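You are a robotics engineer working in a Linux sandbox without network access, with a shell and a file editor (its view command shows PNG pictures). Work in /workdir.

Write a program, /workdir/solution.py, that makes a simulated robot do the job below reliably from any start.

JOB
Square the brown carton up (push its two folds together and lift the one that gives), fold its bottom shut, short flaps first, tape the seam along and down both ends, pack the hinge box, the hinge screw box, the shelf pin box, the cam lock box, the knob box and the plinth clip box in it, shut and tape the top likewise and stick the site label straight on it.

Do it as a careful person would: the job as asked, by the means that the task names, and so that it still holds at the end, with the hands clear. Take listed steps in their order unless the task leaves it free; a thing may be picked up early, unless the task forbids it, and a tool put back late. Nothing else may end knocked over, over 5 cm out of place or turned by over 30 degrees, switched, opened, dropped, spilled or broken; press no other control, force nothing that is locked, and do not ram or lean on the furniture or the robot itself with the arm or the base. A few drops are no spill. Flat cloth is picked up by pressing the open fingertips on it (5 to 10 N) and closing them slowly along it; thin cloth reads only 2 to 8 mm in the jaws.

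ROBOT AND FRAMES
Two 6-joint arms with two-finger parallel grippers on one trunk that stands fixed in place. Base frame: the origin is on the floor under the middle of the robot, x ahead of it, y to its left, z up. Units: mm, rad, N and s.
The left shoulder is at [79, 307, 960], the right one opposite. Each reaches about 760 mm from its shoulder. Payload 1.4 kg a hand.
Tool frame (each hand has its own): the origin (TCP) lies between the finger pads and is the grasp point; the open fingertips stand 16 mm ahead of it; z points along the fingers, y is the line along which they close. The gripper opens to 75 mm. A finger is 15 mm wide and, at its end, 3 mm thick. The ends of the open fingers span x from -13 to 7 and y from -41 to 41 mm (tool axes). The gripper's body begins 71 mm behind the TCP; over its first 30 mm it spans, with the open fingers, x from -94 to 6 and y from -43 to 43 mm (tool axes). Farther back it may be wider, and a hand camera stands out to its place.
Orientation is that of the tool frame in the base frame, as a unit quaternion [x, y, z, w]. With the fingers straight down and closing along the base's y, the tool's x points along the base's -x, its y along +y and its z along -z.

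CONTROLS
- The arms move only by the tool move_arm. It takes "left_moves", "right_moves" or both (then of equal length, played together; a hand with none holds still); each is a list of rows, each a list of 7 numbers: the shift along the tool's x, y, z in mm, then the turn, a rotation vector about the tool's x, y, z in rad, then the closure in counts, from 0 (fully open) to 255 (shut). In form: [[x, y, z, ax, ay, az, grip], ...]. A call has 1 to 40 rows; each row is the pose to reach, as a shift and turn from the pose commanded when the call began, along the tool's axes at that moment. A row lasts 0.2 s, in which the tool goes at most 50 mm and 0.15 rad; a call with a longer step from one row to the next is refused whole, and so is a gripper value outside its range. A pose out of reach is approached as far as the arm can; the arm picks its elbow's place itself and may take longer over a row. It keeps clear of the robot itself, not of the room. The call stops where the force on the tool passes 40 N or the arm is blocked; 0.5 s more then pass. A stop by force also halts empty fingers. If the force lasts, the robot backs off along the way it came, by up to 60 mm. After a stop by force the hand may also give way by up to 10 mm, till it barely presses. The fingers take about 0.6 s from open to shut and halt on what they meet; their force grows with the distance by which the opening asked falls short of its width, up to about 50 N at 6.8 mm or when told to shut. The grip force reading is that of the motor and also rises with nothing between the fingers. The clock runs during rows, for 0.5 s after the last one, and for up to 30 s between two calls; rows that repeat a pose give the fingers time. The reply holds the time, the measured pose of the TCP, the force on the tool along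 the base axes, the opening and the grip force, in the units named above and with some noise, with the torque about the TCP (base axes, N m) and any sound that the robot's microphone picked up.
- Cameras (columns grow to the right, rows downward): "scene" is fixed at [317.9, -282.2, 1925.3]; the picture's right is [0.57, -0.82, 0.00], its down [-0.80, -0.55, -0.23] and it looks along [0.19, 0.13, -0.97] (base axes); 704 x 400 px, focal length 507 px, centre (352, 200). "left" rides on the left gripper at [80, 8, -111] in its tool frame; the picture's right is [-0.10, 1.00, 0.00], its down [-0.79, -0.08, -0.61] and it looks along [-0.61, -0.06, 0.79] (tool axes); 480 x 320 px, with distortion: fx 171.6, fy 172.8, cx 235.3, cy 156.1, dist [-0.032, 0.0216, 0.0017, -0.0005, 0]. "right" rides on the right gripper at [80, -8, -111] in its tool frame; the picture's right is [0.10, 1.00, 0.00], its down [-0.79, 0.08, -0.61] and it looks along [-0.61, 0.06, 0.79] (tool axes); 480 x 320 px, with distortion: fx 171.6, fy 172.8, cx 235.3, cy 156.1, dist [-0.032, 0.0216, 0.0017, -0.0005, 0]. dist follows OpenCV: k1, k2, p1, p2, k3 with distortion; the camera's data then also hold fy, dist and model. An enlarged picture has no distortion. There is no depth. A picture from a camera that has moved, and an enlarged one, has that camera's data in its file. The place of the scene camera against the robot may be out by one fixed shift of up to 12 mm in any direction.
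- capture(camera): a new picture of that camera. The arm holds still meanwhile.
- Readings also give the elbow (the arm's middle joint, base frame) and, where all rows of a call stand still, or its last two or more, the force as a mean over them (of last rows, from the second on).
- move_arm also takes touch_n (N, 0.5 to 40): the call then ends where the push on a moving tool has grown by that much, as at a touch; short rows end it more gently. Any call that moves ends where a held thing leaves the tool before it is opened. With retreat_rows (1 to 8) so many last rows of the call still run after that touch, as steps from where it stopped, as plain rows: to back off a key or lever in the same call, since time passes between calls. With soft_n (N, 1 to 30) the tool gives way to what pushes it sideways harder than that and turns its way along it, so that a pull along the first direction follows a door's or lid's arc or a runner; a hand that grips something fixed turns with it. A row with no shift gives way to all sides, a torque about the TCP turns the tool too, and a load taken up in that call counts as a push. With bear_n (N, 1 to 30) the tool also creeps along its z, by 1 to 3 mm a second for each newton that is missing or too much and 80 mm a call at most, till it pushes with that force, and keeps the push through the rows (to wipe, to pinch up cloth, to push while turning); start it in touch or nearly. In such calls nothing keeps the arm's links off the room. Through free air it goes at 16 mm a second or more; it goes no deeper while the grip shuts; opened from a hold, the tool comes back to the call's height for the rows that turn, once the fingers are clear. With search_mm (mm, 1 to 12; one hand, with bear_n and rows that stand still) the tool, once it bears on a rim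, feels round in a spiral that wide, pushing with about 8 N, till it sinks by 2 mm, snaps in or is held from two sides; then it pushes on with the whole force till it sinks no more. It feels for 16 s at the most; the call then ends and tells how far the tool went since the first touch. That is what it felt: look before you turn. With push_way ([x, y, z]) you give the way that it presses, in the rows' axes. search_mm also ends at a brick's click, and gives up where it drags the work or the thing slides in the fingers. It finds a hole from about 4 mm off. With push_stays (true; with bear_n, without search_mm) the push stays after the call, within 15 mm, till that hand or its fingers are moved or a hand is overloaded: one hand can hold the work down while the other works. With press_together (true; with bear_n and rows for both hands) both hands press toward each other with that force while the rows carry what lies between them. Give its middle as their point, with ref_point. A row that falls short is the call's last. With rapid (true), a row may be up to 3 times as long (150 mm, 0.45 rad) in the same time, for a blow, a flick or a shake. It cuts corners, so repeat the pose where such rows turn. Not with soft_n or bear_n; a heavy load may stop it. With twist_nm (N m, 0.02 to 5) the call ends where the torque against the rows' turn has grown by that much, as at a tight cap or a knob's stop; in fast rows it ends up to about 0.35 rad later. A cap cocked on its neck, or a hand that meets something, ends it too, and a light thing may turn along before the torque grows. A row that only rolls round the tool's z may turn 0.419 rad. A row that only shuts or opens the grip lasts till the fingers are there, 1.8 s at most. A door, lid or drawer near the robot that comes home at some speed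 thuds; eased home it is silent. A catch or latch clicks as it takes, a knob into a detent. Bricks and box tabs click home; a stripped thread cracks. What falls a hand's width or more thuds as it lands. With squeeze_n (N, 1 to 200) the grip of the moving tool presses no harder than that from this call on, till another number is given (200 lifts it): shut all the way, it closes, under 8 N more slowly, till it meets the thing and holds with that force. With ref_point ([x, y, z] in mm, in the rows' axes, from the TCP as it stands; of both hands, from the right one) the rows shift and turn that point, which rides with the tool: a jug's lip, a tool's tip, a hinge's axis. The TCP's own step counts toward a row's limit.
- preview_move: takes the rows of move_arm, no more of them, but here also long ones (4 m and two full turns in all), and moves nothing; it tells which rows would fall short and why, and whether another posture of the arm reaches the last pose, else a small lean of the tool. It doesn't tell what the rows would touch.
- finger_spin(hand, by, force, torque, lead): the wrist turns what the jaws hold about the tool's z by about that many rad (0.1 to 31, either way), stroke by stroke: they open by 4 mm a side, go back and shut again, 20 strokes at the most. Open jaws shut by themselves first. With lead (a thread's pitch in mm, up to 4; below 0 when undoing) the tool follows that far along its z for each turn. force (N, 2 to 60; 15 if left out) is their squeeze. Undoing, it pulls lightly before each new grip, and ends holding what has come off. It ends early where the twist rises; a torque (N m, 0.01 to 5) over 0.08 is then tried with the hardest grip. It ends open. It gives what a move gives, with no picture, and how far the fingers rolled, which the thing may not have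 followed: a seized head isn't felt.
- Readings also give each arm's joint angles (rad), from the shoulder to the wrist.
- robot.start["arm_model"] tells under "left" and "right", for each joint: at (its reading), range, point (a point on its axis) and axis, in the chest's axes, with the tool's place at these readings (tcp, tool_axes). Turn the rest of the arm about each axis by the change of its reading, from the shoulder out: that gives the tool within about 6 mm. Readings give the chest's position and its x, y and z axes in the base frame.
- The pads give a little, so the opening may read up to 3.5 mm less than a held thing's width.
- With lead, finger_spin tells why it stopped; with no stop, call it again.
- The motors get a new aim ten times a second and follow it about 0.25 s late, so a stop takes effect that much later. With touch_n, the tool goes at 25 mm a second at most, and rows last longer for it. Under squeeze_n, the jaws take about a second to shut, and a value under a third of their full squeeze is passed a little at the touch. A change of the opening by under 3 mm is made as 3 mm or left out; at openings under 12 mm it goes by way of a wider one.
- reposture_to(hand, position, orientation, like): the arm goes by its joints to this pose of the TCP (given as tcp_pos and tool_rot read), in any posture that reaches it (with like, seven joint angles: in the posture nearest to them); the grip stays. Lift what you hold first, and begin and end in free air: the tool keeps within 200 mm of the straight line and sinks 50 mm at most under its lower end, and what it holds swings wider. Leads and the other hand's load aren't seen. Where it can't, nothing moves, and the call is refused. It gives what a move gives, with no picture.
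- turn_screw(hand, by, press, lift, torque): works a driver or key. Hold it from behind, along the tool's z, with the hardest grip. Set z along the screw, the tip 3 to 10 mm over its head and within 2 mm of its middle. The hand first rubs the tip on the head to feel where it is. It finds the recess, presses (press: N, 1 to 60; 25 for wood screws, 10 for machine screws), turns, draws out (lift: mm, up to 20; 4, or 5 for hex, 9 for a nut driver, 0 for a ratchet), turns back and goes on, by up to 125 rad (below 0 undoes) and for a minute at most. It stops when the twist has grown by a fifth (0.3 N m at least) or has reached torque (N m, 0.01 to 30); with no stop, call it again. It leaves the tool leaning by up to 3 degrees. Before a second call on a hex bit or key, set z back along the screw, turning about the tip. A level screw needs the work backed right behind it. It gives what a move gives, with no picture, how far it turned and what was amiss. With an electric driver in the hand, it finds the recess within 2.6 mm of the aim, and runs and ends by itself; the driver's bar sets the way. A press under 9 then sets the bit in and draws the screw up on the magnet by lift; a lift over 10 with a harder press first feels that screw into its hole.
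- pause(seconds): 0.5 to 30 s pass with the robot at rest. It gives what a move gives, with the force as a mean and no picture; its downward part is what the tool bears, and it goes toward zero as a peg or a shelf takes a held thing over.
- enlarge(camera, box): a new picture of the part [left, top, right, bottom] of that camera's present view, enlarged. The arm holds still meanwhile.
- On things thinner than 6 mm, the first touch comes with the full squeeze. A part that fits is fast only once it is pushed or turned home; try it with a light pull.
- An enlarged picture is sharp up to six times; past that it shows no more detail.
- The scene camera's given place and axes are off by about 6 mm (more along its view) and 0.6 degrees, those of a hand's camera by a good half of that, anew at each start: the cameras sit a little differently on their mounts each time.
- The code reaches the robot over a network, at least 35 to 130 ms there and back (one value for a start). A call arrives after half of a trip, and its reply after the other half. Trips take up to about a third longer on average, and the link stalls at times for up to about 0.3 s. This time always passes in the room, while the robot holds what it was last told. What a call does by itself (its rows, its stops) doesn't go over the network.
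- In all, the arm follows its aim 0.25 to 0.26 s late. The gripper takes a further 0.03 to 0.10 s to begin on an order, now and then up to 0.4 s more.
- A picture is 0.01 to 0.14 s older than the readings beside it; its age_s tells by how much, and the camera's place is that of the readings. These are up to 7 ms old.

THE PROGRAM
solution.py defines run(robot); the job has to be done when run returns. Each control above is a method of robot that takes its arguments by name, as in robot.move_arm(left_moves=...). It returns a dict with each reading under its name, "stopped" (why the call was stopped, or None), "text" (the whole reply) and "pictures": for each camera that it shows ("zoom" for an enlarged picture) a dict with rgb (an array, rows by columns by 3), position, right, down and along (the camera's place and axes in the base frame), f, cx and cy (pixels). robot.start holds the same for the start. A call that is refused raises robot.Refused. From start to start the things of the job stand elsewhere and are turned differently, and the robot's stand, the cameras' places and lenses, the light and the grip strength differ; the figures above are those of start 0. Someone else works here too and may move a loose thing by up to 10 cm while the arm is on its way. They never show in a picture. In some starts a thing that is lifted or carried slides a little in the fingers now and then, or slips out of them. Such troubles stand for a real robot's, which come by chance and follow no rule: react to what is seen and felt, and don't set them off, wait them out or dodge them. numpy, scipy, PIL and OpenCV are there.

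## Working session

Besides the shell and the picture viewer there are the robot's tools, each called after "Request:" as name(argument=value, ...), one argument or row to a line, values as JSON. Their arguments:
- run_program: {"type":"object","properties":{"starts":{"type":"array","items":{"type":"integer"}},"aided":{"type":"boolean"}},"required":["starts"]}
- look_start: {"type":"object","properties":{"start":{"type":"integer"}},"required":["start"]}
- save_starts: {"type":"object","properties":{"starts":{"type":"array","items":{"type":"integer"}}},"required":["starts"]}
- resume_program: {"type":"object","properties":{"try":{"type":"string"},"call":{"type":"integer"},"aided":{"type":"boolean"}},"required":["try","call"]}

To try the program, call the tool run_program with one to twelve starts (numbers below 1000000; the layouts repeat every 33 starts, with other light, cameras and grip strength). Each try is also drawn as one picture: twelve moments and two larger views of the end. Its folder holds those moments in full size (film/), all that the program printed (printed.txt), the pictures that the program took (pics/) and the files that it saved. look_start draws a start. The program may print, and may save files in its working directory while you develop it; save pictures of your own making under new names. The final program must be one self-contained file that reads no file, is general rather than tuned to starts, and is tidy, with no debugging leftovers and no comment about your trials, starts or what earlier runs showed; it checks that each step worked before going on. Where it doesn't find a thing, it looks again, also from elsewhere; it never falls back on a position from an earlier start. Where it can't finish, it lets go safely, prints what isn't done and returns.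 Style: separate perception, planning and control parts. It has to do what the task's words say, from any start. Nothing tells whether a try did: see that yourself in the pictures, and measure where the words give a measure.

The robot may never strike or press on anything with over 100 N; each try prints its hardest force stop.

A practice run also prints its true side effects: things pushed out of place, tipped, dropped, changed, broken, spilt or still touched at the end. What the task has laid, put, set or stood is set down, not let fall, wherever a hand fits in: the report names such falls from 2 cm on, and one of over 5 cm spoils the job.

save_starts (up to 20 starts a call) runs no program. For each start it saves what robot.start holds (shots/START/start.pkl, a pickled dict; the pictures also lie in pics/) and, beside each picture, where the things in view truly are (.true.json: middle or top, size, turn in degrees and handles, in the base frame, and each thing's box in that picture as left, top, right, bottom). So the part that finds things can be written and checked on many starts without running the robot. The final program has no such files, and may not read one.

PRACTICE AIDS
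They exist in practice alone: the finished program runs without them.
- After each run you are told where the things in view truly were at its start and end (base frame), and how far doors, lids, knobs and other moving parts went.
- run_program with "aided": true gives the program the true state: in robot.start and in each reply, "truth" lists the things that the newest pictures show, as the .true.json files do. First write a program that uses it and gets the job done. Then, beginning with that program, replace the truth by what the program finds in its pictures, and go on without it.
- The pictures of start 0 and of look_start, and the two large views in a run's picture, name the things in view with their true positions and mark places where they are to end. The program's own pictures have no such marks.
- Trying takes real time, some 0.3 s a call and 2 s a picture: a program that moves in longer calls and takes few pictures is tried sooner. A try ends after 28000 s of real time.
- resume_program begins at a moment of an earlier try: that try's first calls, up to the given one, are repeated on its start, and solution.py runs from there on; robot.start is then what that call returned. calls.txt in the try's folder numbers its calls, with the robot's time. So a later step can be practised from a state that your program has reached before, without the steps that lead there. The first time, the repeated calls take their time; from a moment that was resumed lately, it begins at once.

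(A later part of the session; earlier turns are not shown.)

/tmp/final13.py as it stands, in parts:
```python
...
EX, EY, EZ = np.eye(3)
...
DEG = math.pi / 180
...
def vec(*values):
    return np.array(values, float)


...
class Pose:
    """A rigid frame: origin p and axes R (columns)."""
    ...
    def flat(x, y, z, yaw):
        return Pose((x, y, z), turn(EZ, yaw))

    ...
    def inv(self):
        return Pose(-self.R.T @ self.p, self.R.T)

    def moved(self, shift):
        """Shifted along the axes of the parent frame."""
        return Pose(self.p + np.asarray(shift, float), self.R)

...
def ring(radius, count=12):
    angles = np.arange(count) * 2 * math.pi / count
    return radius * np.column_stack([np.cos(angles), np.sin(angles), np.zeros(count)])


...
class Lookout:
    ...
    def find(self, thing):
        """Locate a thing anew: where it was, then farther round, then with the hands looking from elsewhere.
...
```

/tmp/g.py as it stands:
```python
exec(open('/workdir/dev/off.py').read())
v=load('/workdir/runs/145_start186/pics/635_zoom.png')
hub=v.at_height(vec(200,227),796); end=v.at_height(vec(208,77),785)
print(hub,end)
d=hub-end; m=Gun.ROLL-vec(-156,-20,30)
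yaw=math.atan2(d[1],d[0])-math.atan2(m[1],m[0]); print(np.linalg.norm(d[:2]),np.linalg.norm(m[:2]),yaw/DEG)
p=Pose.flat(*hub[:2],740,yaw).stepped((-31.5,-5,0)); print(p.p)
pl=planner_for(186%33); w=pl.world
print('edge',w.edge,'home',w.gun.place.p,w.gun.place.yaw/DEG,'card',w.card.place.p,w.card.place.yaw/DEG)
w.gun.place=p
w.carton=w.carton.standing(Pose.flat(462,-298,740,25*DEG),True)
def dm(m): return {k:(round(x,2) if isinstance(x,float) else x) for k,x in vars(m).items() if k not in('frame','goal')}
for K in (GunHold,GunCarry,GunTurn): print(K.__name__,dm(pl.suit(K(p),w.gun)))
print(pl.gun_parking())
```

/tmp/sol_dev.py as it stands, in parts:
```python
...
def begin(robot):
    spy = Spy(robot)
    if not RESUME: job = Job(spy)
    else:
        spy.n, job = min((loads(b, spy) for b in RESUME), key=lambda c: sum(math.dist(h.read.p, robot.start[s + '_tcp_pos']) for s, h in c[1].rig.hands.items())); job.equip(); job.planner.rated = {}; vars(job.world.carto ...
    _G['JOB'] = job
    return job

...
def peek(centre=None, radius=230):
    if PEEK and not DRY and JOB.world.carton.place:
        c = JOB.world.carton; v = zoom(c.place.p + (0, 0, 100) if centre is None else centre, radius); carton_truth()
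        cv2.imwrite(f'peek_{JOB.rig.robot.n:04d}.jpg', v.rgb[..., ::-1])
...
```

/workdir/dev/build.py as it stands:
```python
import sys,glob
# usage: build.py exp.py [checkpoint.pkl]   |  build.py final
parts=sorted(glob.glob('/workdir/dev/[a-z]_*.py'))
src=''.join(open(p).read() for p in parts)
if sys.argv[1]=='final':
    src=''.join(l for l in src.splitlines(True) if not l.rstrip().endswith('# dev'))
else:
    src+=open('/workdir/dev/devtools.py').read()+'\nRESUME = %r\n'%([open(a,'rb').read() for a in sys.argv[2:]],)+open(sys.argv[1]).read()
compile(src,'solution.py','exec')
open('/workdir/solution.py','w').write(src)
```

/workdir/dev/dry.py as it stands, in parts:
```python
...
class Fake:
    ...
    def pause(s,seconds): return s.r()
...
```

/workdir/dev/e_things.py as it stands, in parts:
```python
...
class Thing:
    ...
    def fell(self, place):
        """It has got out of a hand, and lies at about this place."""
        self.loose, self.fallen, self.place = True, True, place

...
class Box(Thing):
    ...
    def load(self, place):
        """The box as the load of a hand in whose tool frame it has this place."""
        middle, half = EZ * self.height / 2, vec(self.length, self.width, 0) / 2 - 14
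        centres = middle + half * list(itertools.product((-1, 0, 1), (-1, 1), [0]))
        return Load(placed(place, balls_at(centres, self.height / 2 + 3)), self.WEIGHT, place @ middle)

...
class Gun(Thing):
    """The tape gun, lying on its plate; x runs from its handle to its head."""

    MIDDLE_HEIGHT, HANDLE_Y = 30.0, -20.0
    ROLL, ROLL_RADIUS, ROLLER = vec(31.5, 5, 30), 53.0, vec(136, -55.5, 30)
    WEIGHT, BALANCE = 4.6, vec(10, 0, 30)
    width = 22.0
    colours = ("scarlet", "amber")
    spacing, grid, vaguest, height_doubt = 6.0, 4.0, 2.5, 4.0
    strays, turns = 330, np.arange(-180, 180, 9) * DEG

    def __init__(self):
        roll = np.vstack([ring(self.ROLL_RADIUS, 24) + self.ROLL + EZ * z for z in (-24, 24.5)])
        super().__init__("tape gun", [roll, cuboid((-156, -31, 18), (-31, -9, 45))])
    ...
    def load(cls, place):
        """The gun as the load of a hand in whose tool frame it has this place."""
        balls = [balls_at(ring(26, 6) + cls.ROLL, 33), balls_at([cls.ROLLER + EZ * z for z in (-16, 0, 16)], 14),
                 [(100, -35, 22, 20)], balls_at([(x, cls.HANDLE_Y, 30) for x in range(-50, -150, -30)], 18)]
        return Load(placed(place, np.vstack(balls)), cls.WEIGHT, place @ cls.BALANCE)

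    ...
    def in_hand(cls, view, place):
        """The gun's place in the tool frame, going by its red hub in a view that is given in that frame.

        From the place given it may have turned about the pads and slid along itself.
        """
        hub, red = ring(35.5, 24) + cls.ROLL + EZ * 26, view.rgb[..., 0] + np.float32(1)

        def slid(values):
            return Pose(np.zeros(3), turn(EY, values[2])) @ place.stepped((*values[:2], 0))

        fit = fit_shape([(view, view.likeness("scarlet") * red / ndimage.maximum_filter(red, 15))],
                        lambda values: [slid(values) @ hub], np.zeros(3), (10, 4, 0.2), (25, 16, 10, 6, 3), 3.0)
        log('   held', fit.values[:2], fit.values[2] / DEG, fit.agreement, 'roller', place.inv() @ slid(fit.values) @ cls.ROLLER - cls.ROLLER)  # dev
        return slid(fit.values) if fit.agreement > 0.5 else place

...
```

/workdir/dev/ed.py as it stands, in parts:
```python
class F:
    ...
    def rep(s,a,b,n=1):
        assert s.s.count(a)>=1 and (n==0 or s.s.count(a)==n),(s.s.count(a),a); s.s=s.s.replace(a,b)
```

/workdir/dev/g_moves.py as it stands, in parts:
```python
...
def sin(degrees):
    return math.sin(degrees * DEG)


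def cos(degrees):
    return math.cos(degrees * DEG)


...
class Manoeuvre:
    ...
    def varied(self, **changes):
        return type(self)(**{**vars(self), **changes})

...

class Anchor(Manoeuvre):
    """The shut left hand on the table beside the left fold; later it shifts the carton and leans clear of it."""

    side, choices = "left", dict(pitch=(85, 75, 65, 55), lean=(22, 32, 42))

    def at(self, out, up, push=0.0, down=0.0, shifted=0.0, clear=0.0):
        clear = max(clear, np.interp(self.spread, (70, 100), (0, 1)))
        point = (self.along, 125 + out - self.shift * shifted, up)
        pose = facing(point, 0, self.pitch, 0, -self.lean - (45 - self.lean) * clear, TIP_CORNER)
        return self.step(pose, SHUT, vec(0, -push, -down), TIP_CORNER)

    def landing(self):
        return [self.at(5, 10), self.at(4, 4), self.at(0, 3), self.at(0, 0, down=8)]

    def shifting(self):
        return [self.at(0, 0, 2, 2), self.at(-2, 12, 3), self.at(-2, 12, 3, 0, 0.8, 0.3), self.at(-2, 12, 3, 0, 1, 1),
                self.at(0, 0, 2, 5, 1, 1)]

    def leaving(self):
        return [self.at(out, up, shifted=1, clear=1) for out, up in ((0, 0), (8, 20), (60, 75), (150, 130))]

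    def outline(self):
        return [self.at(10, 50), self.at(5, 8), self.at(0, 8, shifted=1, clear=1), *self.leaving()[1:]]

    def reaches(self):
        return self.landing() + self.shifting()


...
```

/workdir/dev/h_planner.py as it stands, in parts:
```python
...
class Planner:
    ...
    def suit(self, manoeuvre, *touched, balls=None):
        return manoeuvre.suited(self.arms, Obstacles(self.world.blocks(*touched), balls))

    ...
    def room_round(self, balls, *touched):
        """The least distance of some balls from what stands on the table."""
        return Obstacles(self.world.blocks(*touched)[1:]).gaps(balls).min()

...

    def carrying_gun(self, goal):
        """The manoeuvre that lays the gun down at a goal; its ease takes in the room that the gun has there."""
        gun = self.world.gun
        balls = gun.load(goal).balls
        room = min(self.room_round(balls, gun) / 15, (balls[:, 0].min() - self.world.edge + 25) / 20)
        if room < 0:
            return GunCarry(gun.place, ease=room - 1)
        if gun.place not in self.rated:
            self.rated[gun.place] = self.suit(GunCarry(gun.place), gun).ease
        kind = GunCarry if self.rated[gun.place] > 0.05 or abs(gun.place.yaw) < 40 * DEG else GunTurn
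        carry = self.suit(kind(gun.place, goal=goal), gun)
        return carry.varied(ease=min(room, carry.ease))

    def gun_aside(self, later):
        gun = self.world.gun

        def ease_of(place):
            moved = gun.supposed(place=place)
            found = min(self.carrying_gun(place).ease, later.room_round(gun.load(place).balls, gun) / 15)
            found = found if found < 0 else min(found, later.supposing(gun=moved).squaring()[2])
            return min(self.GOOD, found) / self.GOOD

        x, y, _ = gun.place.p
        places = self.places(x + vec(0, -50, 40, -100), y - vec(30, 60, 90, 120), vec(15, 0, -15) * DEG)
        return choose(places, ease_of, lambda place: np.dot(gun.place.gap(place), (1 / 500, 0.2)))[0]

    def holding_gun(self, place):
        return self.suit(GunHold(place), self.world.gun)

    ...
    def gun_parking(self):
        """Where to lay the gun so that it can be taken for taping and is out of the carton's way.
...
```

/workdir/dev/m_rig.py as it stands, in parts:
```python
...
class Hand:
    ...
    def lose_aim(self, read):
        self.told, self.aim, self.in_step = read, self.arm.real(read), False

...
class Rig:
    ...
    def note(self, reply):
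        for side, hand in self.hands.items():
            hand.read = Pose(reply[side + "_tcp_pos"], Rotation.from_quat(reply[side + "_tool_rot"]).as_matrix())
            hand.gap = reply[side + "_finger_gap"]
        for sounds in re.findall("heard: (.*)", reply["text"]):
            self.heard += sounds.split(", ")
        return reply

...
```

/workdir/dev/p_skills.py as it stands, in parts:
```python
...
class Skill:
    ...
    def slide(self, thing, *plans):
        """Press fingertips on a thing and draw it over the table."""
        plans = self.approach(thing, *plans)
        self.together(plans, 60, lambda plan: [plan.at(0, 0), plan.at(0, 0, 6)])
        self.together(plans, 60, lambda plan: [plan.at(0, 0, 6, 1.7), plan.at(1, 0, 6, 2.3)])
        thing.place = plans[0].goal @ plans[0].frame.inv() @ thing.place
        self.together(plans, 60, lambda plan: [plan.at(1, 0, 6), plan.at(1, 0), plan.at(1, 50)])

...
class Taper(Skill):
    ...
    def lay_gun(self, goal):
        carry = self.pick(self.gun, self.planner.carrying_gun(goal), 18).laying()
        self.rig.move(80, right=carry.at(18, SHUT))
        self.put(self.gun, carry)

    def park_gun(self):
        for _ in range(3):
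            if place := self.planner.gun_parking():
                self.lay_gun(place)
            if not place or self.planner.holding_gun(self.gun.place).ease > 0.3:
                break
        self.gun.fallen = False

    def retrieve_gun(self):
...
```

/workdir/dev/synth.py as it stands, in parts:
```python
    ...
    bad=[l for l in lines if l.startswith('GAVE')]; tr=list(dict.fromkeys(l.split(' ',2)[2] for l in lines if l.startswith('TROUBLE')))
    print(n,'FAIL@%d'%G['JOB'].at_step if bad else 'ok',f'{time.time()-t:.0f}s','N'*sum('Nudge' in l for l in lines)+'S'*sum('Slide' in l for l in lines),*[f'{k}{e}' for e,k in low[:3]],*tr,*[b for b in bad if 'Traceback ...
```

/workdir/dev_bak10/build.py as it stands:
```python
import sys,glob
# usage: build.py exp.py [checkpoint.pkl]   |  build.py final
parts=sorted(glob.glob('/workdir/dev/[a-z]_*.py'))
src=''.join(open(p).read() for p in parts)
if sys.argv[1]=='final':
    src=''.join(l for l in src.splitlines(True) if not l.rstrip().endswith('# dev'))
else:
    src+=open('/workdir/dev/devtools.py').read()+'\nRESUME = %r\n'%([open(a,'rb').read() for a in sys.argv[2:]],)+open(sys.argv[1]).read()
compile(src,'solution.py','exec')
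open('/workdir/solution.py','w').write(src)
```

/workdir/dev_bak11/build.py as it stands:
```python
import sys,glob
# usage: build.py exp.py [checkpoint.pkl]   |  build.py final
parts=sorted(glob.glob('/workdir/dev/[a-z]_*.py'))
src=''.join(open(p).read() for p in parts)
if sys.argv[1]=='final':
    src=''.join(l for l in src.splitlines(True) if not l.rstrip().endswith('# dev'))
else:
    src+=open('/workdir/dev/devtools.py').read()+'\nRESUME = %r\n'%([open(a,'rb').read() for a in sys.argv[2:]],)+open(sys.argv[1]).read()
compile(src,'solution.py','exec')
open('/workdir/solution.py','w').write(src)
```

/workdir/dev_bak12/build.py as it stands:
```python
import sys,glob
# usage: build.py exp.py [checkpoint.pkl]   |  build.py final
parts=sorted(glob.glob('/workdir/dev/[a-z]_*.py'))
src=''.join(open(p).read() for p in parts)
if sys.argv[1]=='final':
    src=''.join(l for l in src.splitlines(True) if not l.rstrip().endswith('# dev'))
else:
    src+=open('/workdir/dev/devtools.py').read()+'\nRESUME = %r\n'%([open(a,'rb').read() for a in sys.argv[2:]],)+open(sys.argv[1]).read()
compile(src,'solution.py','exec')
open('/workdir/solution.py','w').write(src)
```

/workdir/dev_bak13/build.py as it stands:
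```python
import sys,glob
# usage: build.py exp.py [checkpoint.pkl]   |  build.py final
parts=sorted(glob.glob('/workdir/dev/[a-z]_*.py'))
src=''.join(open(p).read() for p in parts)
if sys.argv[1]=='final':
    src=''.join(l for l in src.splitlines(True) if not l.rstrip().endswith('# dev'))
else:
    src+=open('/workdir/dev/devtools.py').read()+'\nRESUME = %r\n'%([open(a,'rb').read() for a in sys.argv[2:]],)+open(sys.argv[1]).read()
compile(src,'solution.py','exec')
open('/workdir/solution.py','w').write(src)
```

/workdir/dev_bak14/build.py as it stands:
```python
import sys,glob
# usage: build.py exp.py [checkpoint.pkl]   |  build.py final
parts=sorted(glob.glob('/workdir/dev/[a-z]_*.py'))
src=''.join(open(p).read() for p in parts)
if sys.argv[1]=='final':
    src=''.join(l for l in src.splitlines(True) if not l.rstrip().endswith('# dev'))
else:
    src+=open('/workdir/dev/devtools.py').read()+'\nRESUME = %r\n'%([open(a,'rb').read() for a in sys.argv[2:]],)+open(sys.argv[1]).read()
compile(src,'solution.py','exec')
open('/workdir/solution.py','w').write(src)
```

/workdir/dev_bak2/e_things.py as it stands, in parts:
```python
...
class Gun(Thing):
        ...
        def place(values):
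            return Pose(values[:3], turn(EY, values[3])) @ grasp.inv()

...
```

```bash
cd /workdir/dev; echo "LAST = 8" > exp/s8.py; python3 build.py exp/s8.py
```

```text
(no output)
```

Request:
run_program(
  starts=[186],
  aided=true,
)

```text
start 186: the program ran to its end; ended at 409 s after 266 calls; force stops 0; side effects: none; picture: runs/147_start186/film.png
truly, at the start (base frame, mm): brown carton middle [495.0, -220.0, 742.0], turned -90.0 degrees; hinge box middle [382.0, 120.0, 758.0], turned -88.0 degrees; brown carton inside top [450.0, -220.0, 828.0], turned -90.0 degrees; hinge screw box middle [349.0, 50.0, 756.0], turned 98.0 degrees; shelf pin box middle [365.0, 194.0, 754.0], turned 104.0 degrees; cam lock box middle [580.0, 141.0, 757.0], turned 11.0 degrees; knob box middle [484.0, 156.0, 759.0], turned 102.0 degrees; plinth clip box middle [487.0, 46.0, 757.0], turned 69.0 degrees; site label middle [615.0, 25.0, 815.0], turned -90.0 degrees; brown carton left bottom flap middle [405.0, -185.0, 749.0], turned to 0.0 degrees (shut 90.0, open 0.0); brown carton front bottom flap middle [401.0, -220.0, 742.0], turned to 0.0 degrees (shut 90.0, open 0.0); brown carton left wall middle [495.0, -185.0, 749.0], turned to 2.0 degrees (shut 90.0, open 0.0); brown carton back bottom flap middle [401.0, -390.0, 752.0], turned to 0.0 degrees (shut 90.0, open 0.0); brown carton right bottom flap middle [405.0, -425.0, 745.0], turned to -0.0 degrees (shut 90.0, open 0.0); brown carton back wall middle [495.0, -390.0, 752.0], turned to 178.0 degrees (shut 90.0, open 0.0); brown carton left top flap middle [585.0, -185.0, 749.0], turned to 0.0 degrees (shut 90.0, open 0.0)
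truly, at the end (base frame, mm): brown carton middle [356.0, -296.0, 876.0], turned -65.0 degrees; hinge box middle [382.0, 120.0, 758.0], turned -88.0 degrees; brown carton inside top [435.0, -259.0, 921.0], turned -65.0 degrees; hinge screw box middle [349.0, 50.0, 756.0], turned 98.0 degrees; shelf pin box middle [365.0, 194.0, 754.0], turned 104.0 degrees; cam lock box middle [580.0, 141.0, 757.0], turned 11.0 degrees; knob box middle [484.0, 156.0, 759.0], turned 102.0 degrees; plinth clip box middle [487.0, 46.0, 757.0], turned 69.0 degrees; site label middle [615.0, 25.0, 815.0], turned -90.0 degrees; red tape gun middle [416.0, -596.0, 769.0], turned 38.0 degrees; brown carton left bottom flap middle [401.0, -191.0, 923.0], turned to 90.3 degrees (shut 90.0, open 0.0); brown carton back bottom flap middle [477.0, -246.0, 927.0], turned to 90.3 degrees (shut 90.0, open 0.0); brown carton left wall middle [384.0, -152.0, 876.0], turned to 87.8 degrees (shut 90.0, open 0.0); brown carton back wall middle [516.0, -228.0, 876.0], turned to 92.2 degrees (shut 90.0, open 0.0); brown carton front bottom flap middle [395.0, -278.0, 927.0], turned to 90.2 degrees (shut 90.0, open 0.0); brown carton left top flap middle [384.0, -152.0, 787.0], turned to 0.0 degrees (shut 90.0, open 0.0)
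truly, parts that move: brown carton left bottom flap turns from 90 (shut) to 0 (open) degrees: 0 at the start, 0 to 164.9 on the way, 90.3 at the end; brown carton front bottom flap turns from 90 (shut) to 0 (open) degrees: 0 at the start, -2.6 to 90.3 on the way, 90.2 at the end; brown carton left wall turns from 90 (shut) to 0 (open) degrees: 2 at the start, 2 to 135 on the way, 87.8 at the end; brown carton back bottom flap turns from 90 (shut) to 0 (open) degrees: 0 at the start, -2.3 to 90.3 on the way, 90.3 at the end; brown carton right bottom flap turns from 90 (shut) to 0 (open) degrees: -0 at the start, -0 to 167.1 on the way, 91.5 at the end; brown carton back wall turns from 90 (shut) to 0 (open) degrees: 178 at the start, 45 to 178 on the way, 92.2 at the end; brown carton left top flap turns from 90 (shut) to 0 (open) degrees: 0 at the start, 0 to 0 on the way, 0 at the end; brown carton front top flap turns from 90 (shut) to 0 (open) degrees: 0 at the start, 0 to 1.6 on the way, 0.5 at the end
The carton is packed, taped and labelled.
```

```bash
cd /workdir/dev; cat > /tmp/e.py <<'E'
exec(open('/workdir/dev/ed.py').read())
with F('e_things.py') as f:
    f.rep('''    WEIGHT, BALANCE = 4.6, vec(10, 0, 30)''','''    HUB = ROLL + EZ * 26
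    WEIGHT, BALANCE = 4.6, vec(10, 0, 30)''')
    f.rep('''ring(35.5, 24) + cls.ROLL + EZ * 26,''','''ring(35.5, 24) + cls.HUB,''')
with F('g_moves.py') as f:
    f.rep('''class Anchor(Manoeuvre):''','''class Tow(Slide):
    """The same with the tape gun, by the hub of its roll, which is the origin of the frame."""

    choices, lean = dict(pitch=(65, 55, 48), heading=(-35, -55, -15)), 0

    def spot(self, sign):
        way = self.frame.inv() @ self.goal.p
        return 18 * way / np.linalg.norm(way)


class Anchor(Manoeuvre):''')
with F('h_planner.py') as f:
    f.rep('''    def carrying_gun(self, goal):''','''    def room_for_gun(self, place):
        balls = self.world.gun.load(place).balls
        return min(self.room_round(balls, self.world.gun) / 15, (balls[:, 0].min() - self.world.edge + 25) / 20)

    def carrying_gun(self, goal):''')
    f.rep('''        gun = self.world.gun
        balls = gun.load(goal).balls
        room = min(self.room_round(balls, gun) / 15, (balls[:, 0].min() - self.world.edge + 25) / 20)
''','''        gun, room = self.world.gun, self.room_for_gun(goal)
''')
    f.rep('''    def gun_aside(self, later):''','''    def towing(self):
        """The tow that draws the gun to where the hand reaches its handle."""
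        gun = self.world.gun
        hub, tightest = Pose(gun.place @ Gun.HUB), min(0, self.room_for_gun(gun.place)) - 0.1

        @functools.cache
        def suited(course, distance):
            shift = distance * vec(cos(course), sin(course), 0)
            way = [gun.place.moved(shift * share) for share in np.linspace(0, 1, 6)]
            found = min(1, self.room_for_gun(way[-1]))
            if found < 0 or min(map(self.room_for_gun, way)) < tightest:
                return Tow(hub, ease=-math.inf)
            tow = self.suit(Tow(hub, goal=hub.moved(shift)), gun)
            if tow.ease > 0:
                found = min(found, max(self.suit(kind(way[-1]), gun).ease for kind in (GunCarry, GunTurn)))
            return tow.varied(ease=min(found, 2 * tow.ease))

        options = itertools.product(range(0, 360, 30), (50, 90, 130, 170))
        return suited(*max(options, key=lambda option: suited(*option).ease - option[1] / 400))

    def gun_aside(self, later):''')
with F('p_skills.py') as f:
    f.rep('''        for _ in range(3):
            if place := self.planner.gun_parking():
                self.lay_gun(place)
            if not place or self.planner.holding_gun(self.gun.place).ease > 0.3:
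                break
        self.gun.fallen = False
''','''        for _ in range(5):
            if not self.shift_gun() or self.planner.holding_gun(self.gun.place).ease > 0.3:
                break
        self.gun.fallen = False

    def shift_gun(self):
        """Carry the gun to a better place, or draw it there if it can't be taken; False if neither is of use."""
        if place := self.planner.gun_parking():
            self.lay_gun(place)
        elif self.planner.holding_gun(self.gun.place).ease < 0 < (tow := self.planner.towing()).ease:
            self.slide(self.gun, tow)
            peek()  # dev
            self.eyes.find(self.gun)
        else:
            return False
        return True
''')
E
python3 /tmp/e.py; cat >> /tmp/g.py <<'E'
t=time.time(); tw=pl.towing(); print(dm(tw),tw.goal.p-tw.frame.p,time.time()-t)
w.gun.place=p.moved(tw.goal.p-tw.frame.p); q=pl.gun_parking(); print(q and (q.p,q.yaw/DEG, type(pl.carrying_gun(q)), dm(pl.carrying_gun(q))))
E
OMP_NUM_THREADS=1 python3 /tmp/g.py | tail -2
cat > exp/g186.py <<'E'
LAST = 9
def run(robot):
    job = begin(robot); rig = job.rig; rig.note(robot.pause(seconds=0.5)); w = job.world
    for h in rig.hands.values(): h.lose_aim(h.read); h.opening = h.gap
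    job.eyes.find(w.carton)
    w.gun.fell(Pose.flat(520, -640, w.height, 70 * DEG))
    job.run()
E
python3 build.py exp/g186.py /workdir/runs/147_start186/cp_09.pkl
```

```text
{'ease': 1, 'pitch': 55, 'heading': -35} [-45.   77.9   0. ] 0.9464399814605713
(array([ 410., -595.,  740.]), 45.0, <class '__main__.GunTurn'>, {'ease': 1.0, 'pitch': 47, 'along': -85, 'twist': 16})
```

Request:
resume_program(
  try="145_start186",
  call=258,
  aided=true,
)

```text
start 186: the program ran to its end; ended at 472 s after 36 calls; force stops 0; side effects: none; picture: runs/148_start186/film.png
truly, at the start (base frame, mm): brown carton middle [495.0, -220.0, 742.0], turned -90.0 degrees; hinge box middle [382.0, 120.0, 758.0], turned -88.0 degrees; brown carton inside top [450.0, -220.0, 828.0], turned -90.0 degrees; hinge screw box middle [349.0, 50.0, 756.0], turned 98.0 degrees; shelf pin box middle [365.0, 194.0, 754.0], turned 104.0 degrees; cam lock box middle [580.0, 141.0, 757.0], turned 11.0 degrees; knob box middle [484.0, 156.0, 759.0], turned 102.0 degrees; plinth clip box middle [487.0, 46.0, 757.0], turned 69.0 degrees; site label middle [615.0, 25.0, 815.0], turned -90.0 degrees; brown carton left bottom flap middle [405.0, -185.0, 749.0], turned to 0.0 degrees (shut 90.0, open 0.0); brown carton front bottom flap middle [401.0, -220.0, 742.0], turned to 0.0 degrees (shut 90.0, open 0.0); brown carton left wall middle [495.0, -185.0, 749.0], turned to 2.0 degrees (shut 90.0, open 0.0); brown carton back bottom flap middle [401.0, -390.0, 752.0], turned to 0.0 degrees (shut 90.0, open 0.0); brown carton right bottom flap middle [405.0, -425.0, 745.0], turned to -0.0 degrees (shut 90.0, open 0.0); brown carton back wall middle [495.0, -390.0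, 752.0], turned to 178.0 degrees (shut 90.0, open 0.0); brown carton left top flap middle [585.0, -185.0, 749.0], turned to 0.0 degrees (shut 90.0, open 0.0)
truly, at the end (base frame, mm): brown carton middle [369.0, -313.0, 876.0], turned -66.0 degrees; hinge box middle [382.0, 120.0, 758.0], turned -88.0 degrees; brown carton inside top [449.0, -279.0, 921.0], turned -66.0 degrees; hinge screw box middle [349.0, 50.0, 756.0], turned 98.0 degrees; shelf pin box middle [365.0, 194.0, 754.0], turned 104.0 degrees; cam lock box middle [580.0, 141.0, 757.0], turned 11.0 degrees; knob box middle [484.0, 156.0, 759.0], turned 102.0 degrees; plinth clip box middle [487.0, 46.0, 757.0], turned 69.0 degrees; site label middle [615.0, 25.0, 815.0], turned -90.0 degrees; red tape gun middle [415.0, -599.0, 769.0], turned 46.0 degrees; brown carton right wall middle [499.0, -393.0, 876.0], turned to 88.2 degrees (shut 90.0, open 0.0); brown carton right top flap middle [499.0, -393.0, 787.0], turned to -0.1 degrees (shut 90.0, open 0.0); brown carton right bottom flap middle [482.0, -353.0, 923.0], turned to 90.0 degrees (shut 90.0, open 0.0); brown carton front top flap middle [370.0, -313.0, 783.0], turned to 1.1 degrees (shut 90.0, open 0.0); brown carton front bottom flap middle [409.0, -296.0, 927.0], turned to 90.2 degrees (shut 90.0, open 0.0); brown carton back bottom flap middle [491.0, -266.0, 927.0], turned to 90.3 degrees (shut 90.0, open 0.0)
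truly, parts that move: brown carton left bottom flap turns from 90 (shut) to 0 (open) degrees: 0 at the start, 0 to 90 on the way, 90 at the end; brown carton front bottom flap turns from 90 (shut) to 0 (open) degrees: 0 at the start, 0 to 90.2 on the way, 90.2 at the end; brown carton left wall turns from 90 (shut) to 0 (open) degrees: 2 at the start, 2 to 88.2 on the way, 88.2 at the end; brown carton back bottom flap turns from 90 (shut) to 0 (open) degrees: 0 at the start, 0 to 90.3 on the way, 90.3 at the end; brown carton right bottom flap turns from 90 (shut) to 0 (open) degrees: -0 at the start, -0 to 90 on the way, 90 at the end; brown carton back wall turns from 90 (shut) to 0 (open) degrees: 178 at the start, 91.8 to 178 on the way, 91.8 at the end; brown carton left top flap turns from 90 (shut) to 0 (open) degrees: 0 at the start, 0 to 0.4 on the way, 0.4 at the end; brown carton right wall turns from 90 (shut) to 0 (open) degrees: 88.2 at the start, 88.2 to 88.2 on the way, 88.2 at the end
The carton is packed, taped and labelled.
```

```bash
cd /workdir/runs/148_start186; cut -c1-220 log.txt | tail -40; ls
```

```text
[269]  saw carton by srl [0.33, 0.76] at 451,-284/23 moved 11,-21/-2.0 spread 89 flaps 90,90,90,90
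[270]  saw tape gun by l [0.06, 0.65, np.float64(6.9)] at 555,-682/72 moved 35,-42/2.4
[271]  saw tape gun by l [0.22, 0.58, np.float64(7.2)] at 532,-613/63 moved 12,27/-7.2
[278]  saw tape gun by r [0.23, 0.94, np.float64(1.6)] at 591,-691/106 moved 71,-51/36.3
plan Tow(55 -35) 1.00
[280]  saw tape gun by r [0.45, 0.76, np.float64(1.6)] at 588,-693/107 moved -3,-1/0.7
    truth: carton 369,-313,876 yaw -66.0 tilt 90, bbf 90, fbf 90, rbf 90, rw 88
[285]  saw tape gun by r [0.44, 0.7, np.float64(2.3)] at 531,-589/106 moved 6,-10/-0.1
plan GunTurn(47 -85 16) 1.00
[287]  saw tape gun by r [0.14, 0.82, np.float64(2.1)] at 526,-585/106 moved -6,4/0.1
[290] lifted | r tip 577,-666,772 lag -9,10,-32 push -2,1,2 g21.8
[294]  saw tape gun by r [0.08, 0.69, np.float64(3.2)] at 417,-600/46 moved 7,-5/0.9
[295]  saw tape gun by r [0.08, 0.67, np.float64(3.5)] at 413,-605/46 moved 3,-10/0.5
[300]  saw tape gun by r [0.48, 0.71] at 420,-595/46 moved 10,0/0.5
== checkpoint 10 call 301 t472
calls.txt
cp_10.pkl
film
film.png
log.txt
peek_0284.jpg
pics
printed.txt
saw_0269.jpg
saw_0269.pkl
saw_0270.jpg
saw_0270.pkl
saw_0271.jpg
saw_0271.pkl
saw_0278.jpg
saw_0278.pkl
saw_0280.jpg
saw_0280.pkl
saw_0285.jpg
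saw_0285.pkl
saw_0287.jpg
saw_0287.pkl
saw_0294.jpg
saw_0294.pkl
saw_0295.jpg
saw_0295.pkl
saw_0300.jpg
saw_0300.pkl
solution.py
```

View /workdir/runs/148_start186/film.png

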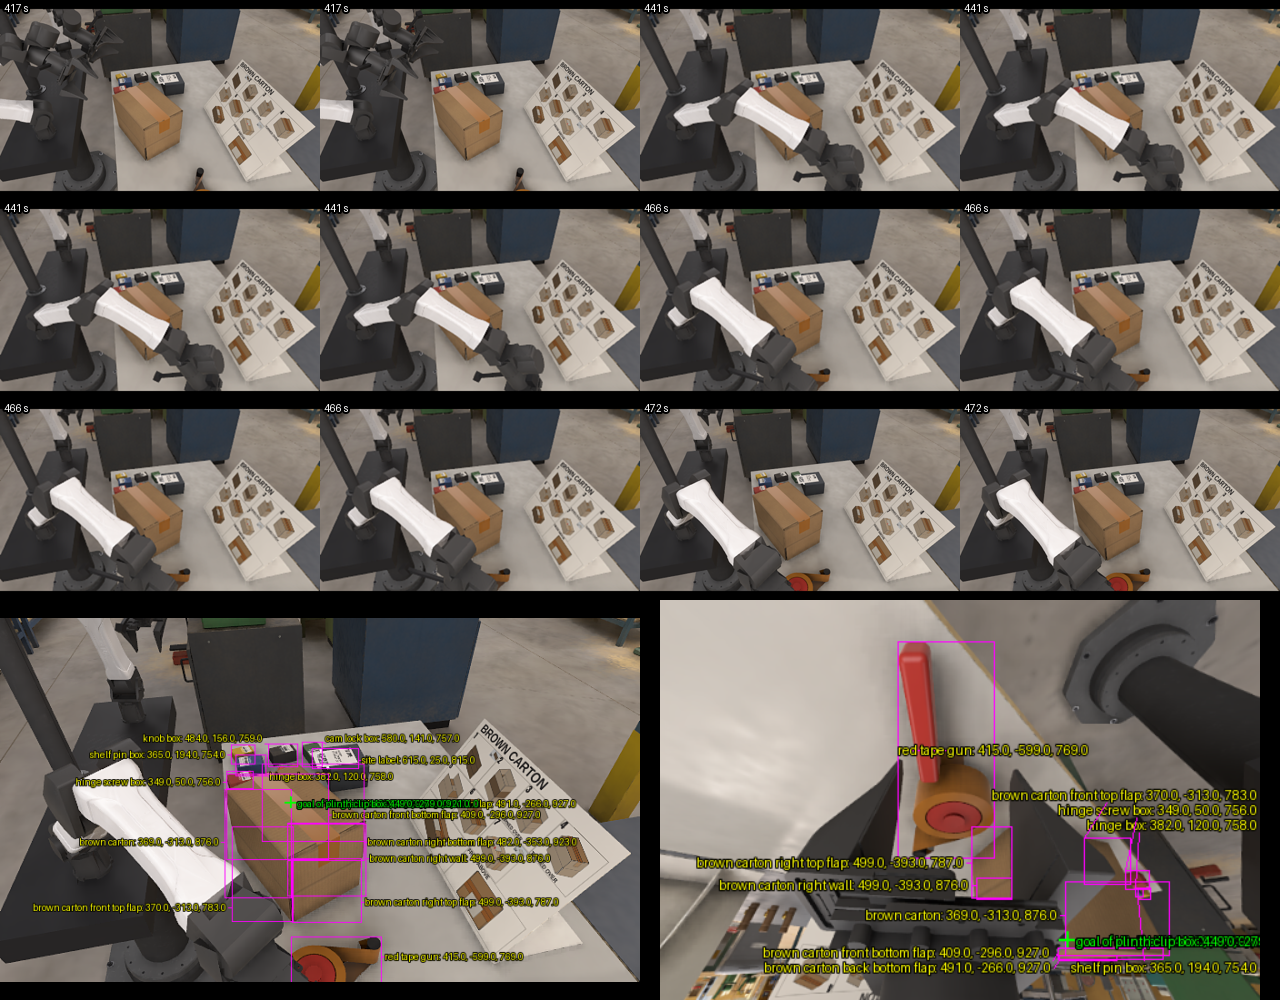

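```bash
cd /workdir/dev; sed -i "s/'N'\*sum('Nudge' in l for l in lines)/'T'*sum('Tow(' in l for l in lines)+'N'*sum('Nudge' in l for l in lines)/" synth.py; cat sy.sh; ./sy.sh 0 33 2>&1 | cut -c1-110 | pr -t -2 -w 200
```

```text
#!/bin/bash
# sy.sh FIRST LAST
cd /workdir/dev; python3 build.py exp/a.py; cp ../solution.py /tmp/sol_dev.py; python3 build.py final
export OMP_NUM_THREADS=1 SOL=/tmp/sol_dev.py
if [ $1 = -v ]; then python3 synth.py "$@"; exit; fi
M=$((($1+$2)/2)); python3 synth.py $1 $M > /tmp/s1.txt 2>&1 & python3 synth.py $M $2 > /tmp/s2.txt 2>&1; wait
cat /tmp/s1.txt /tmp/s2.txt > /tmp/s.txt; echo "$(grep -c ' ok ' /tmp/s.txt) ok of $(wc -l < /tmp/s.txt)"; grep -vE " ok [0-9]+s [NS]*$" /tmp/s.txt | sed 's/the hands have no room to work on the/NOROOM/g' | cut -c1-200
30 ok of 30
```

```bash
cd /workdir/dev; grep -c " T" /tmp/s.txt; python3 build.py final; cd /workdir; grep -nE "# dev|[^.]log\(|peek\(|truth|open\(|pickle|imwrite" solution.py; awk 'length>120' solution.py; rm -rf dev_bak15; cp -r dev dev_bak15
```

```text
0
```

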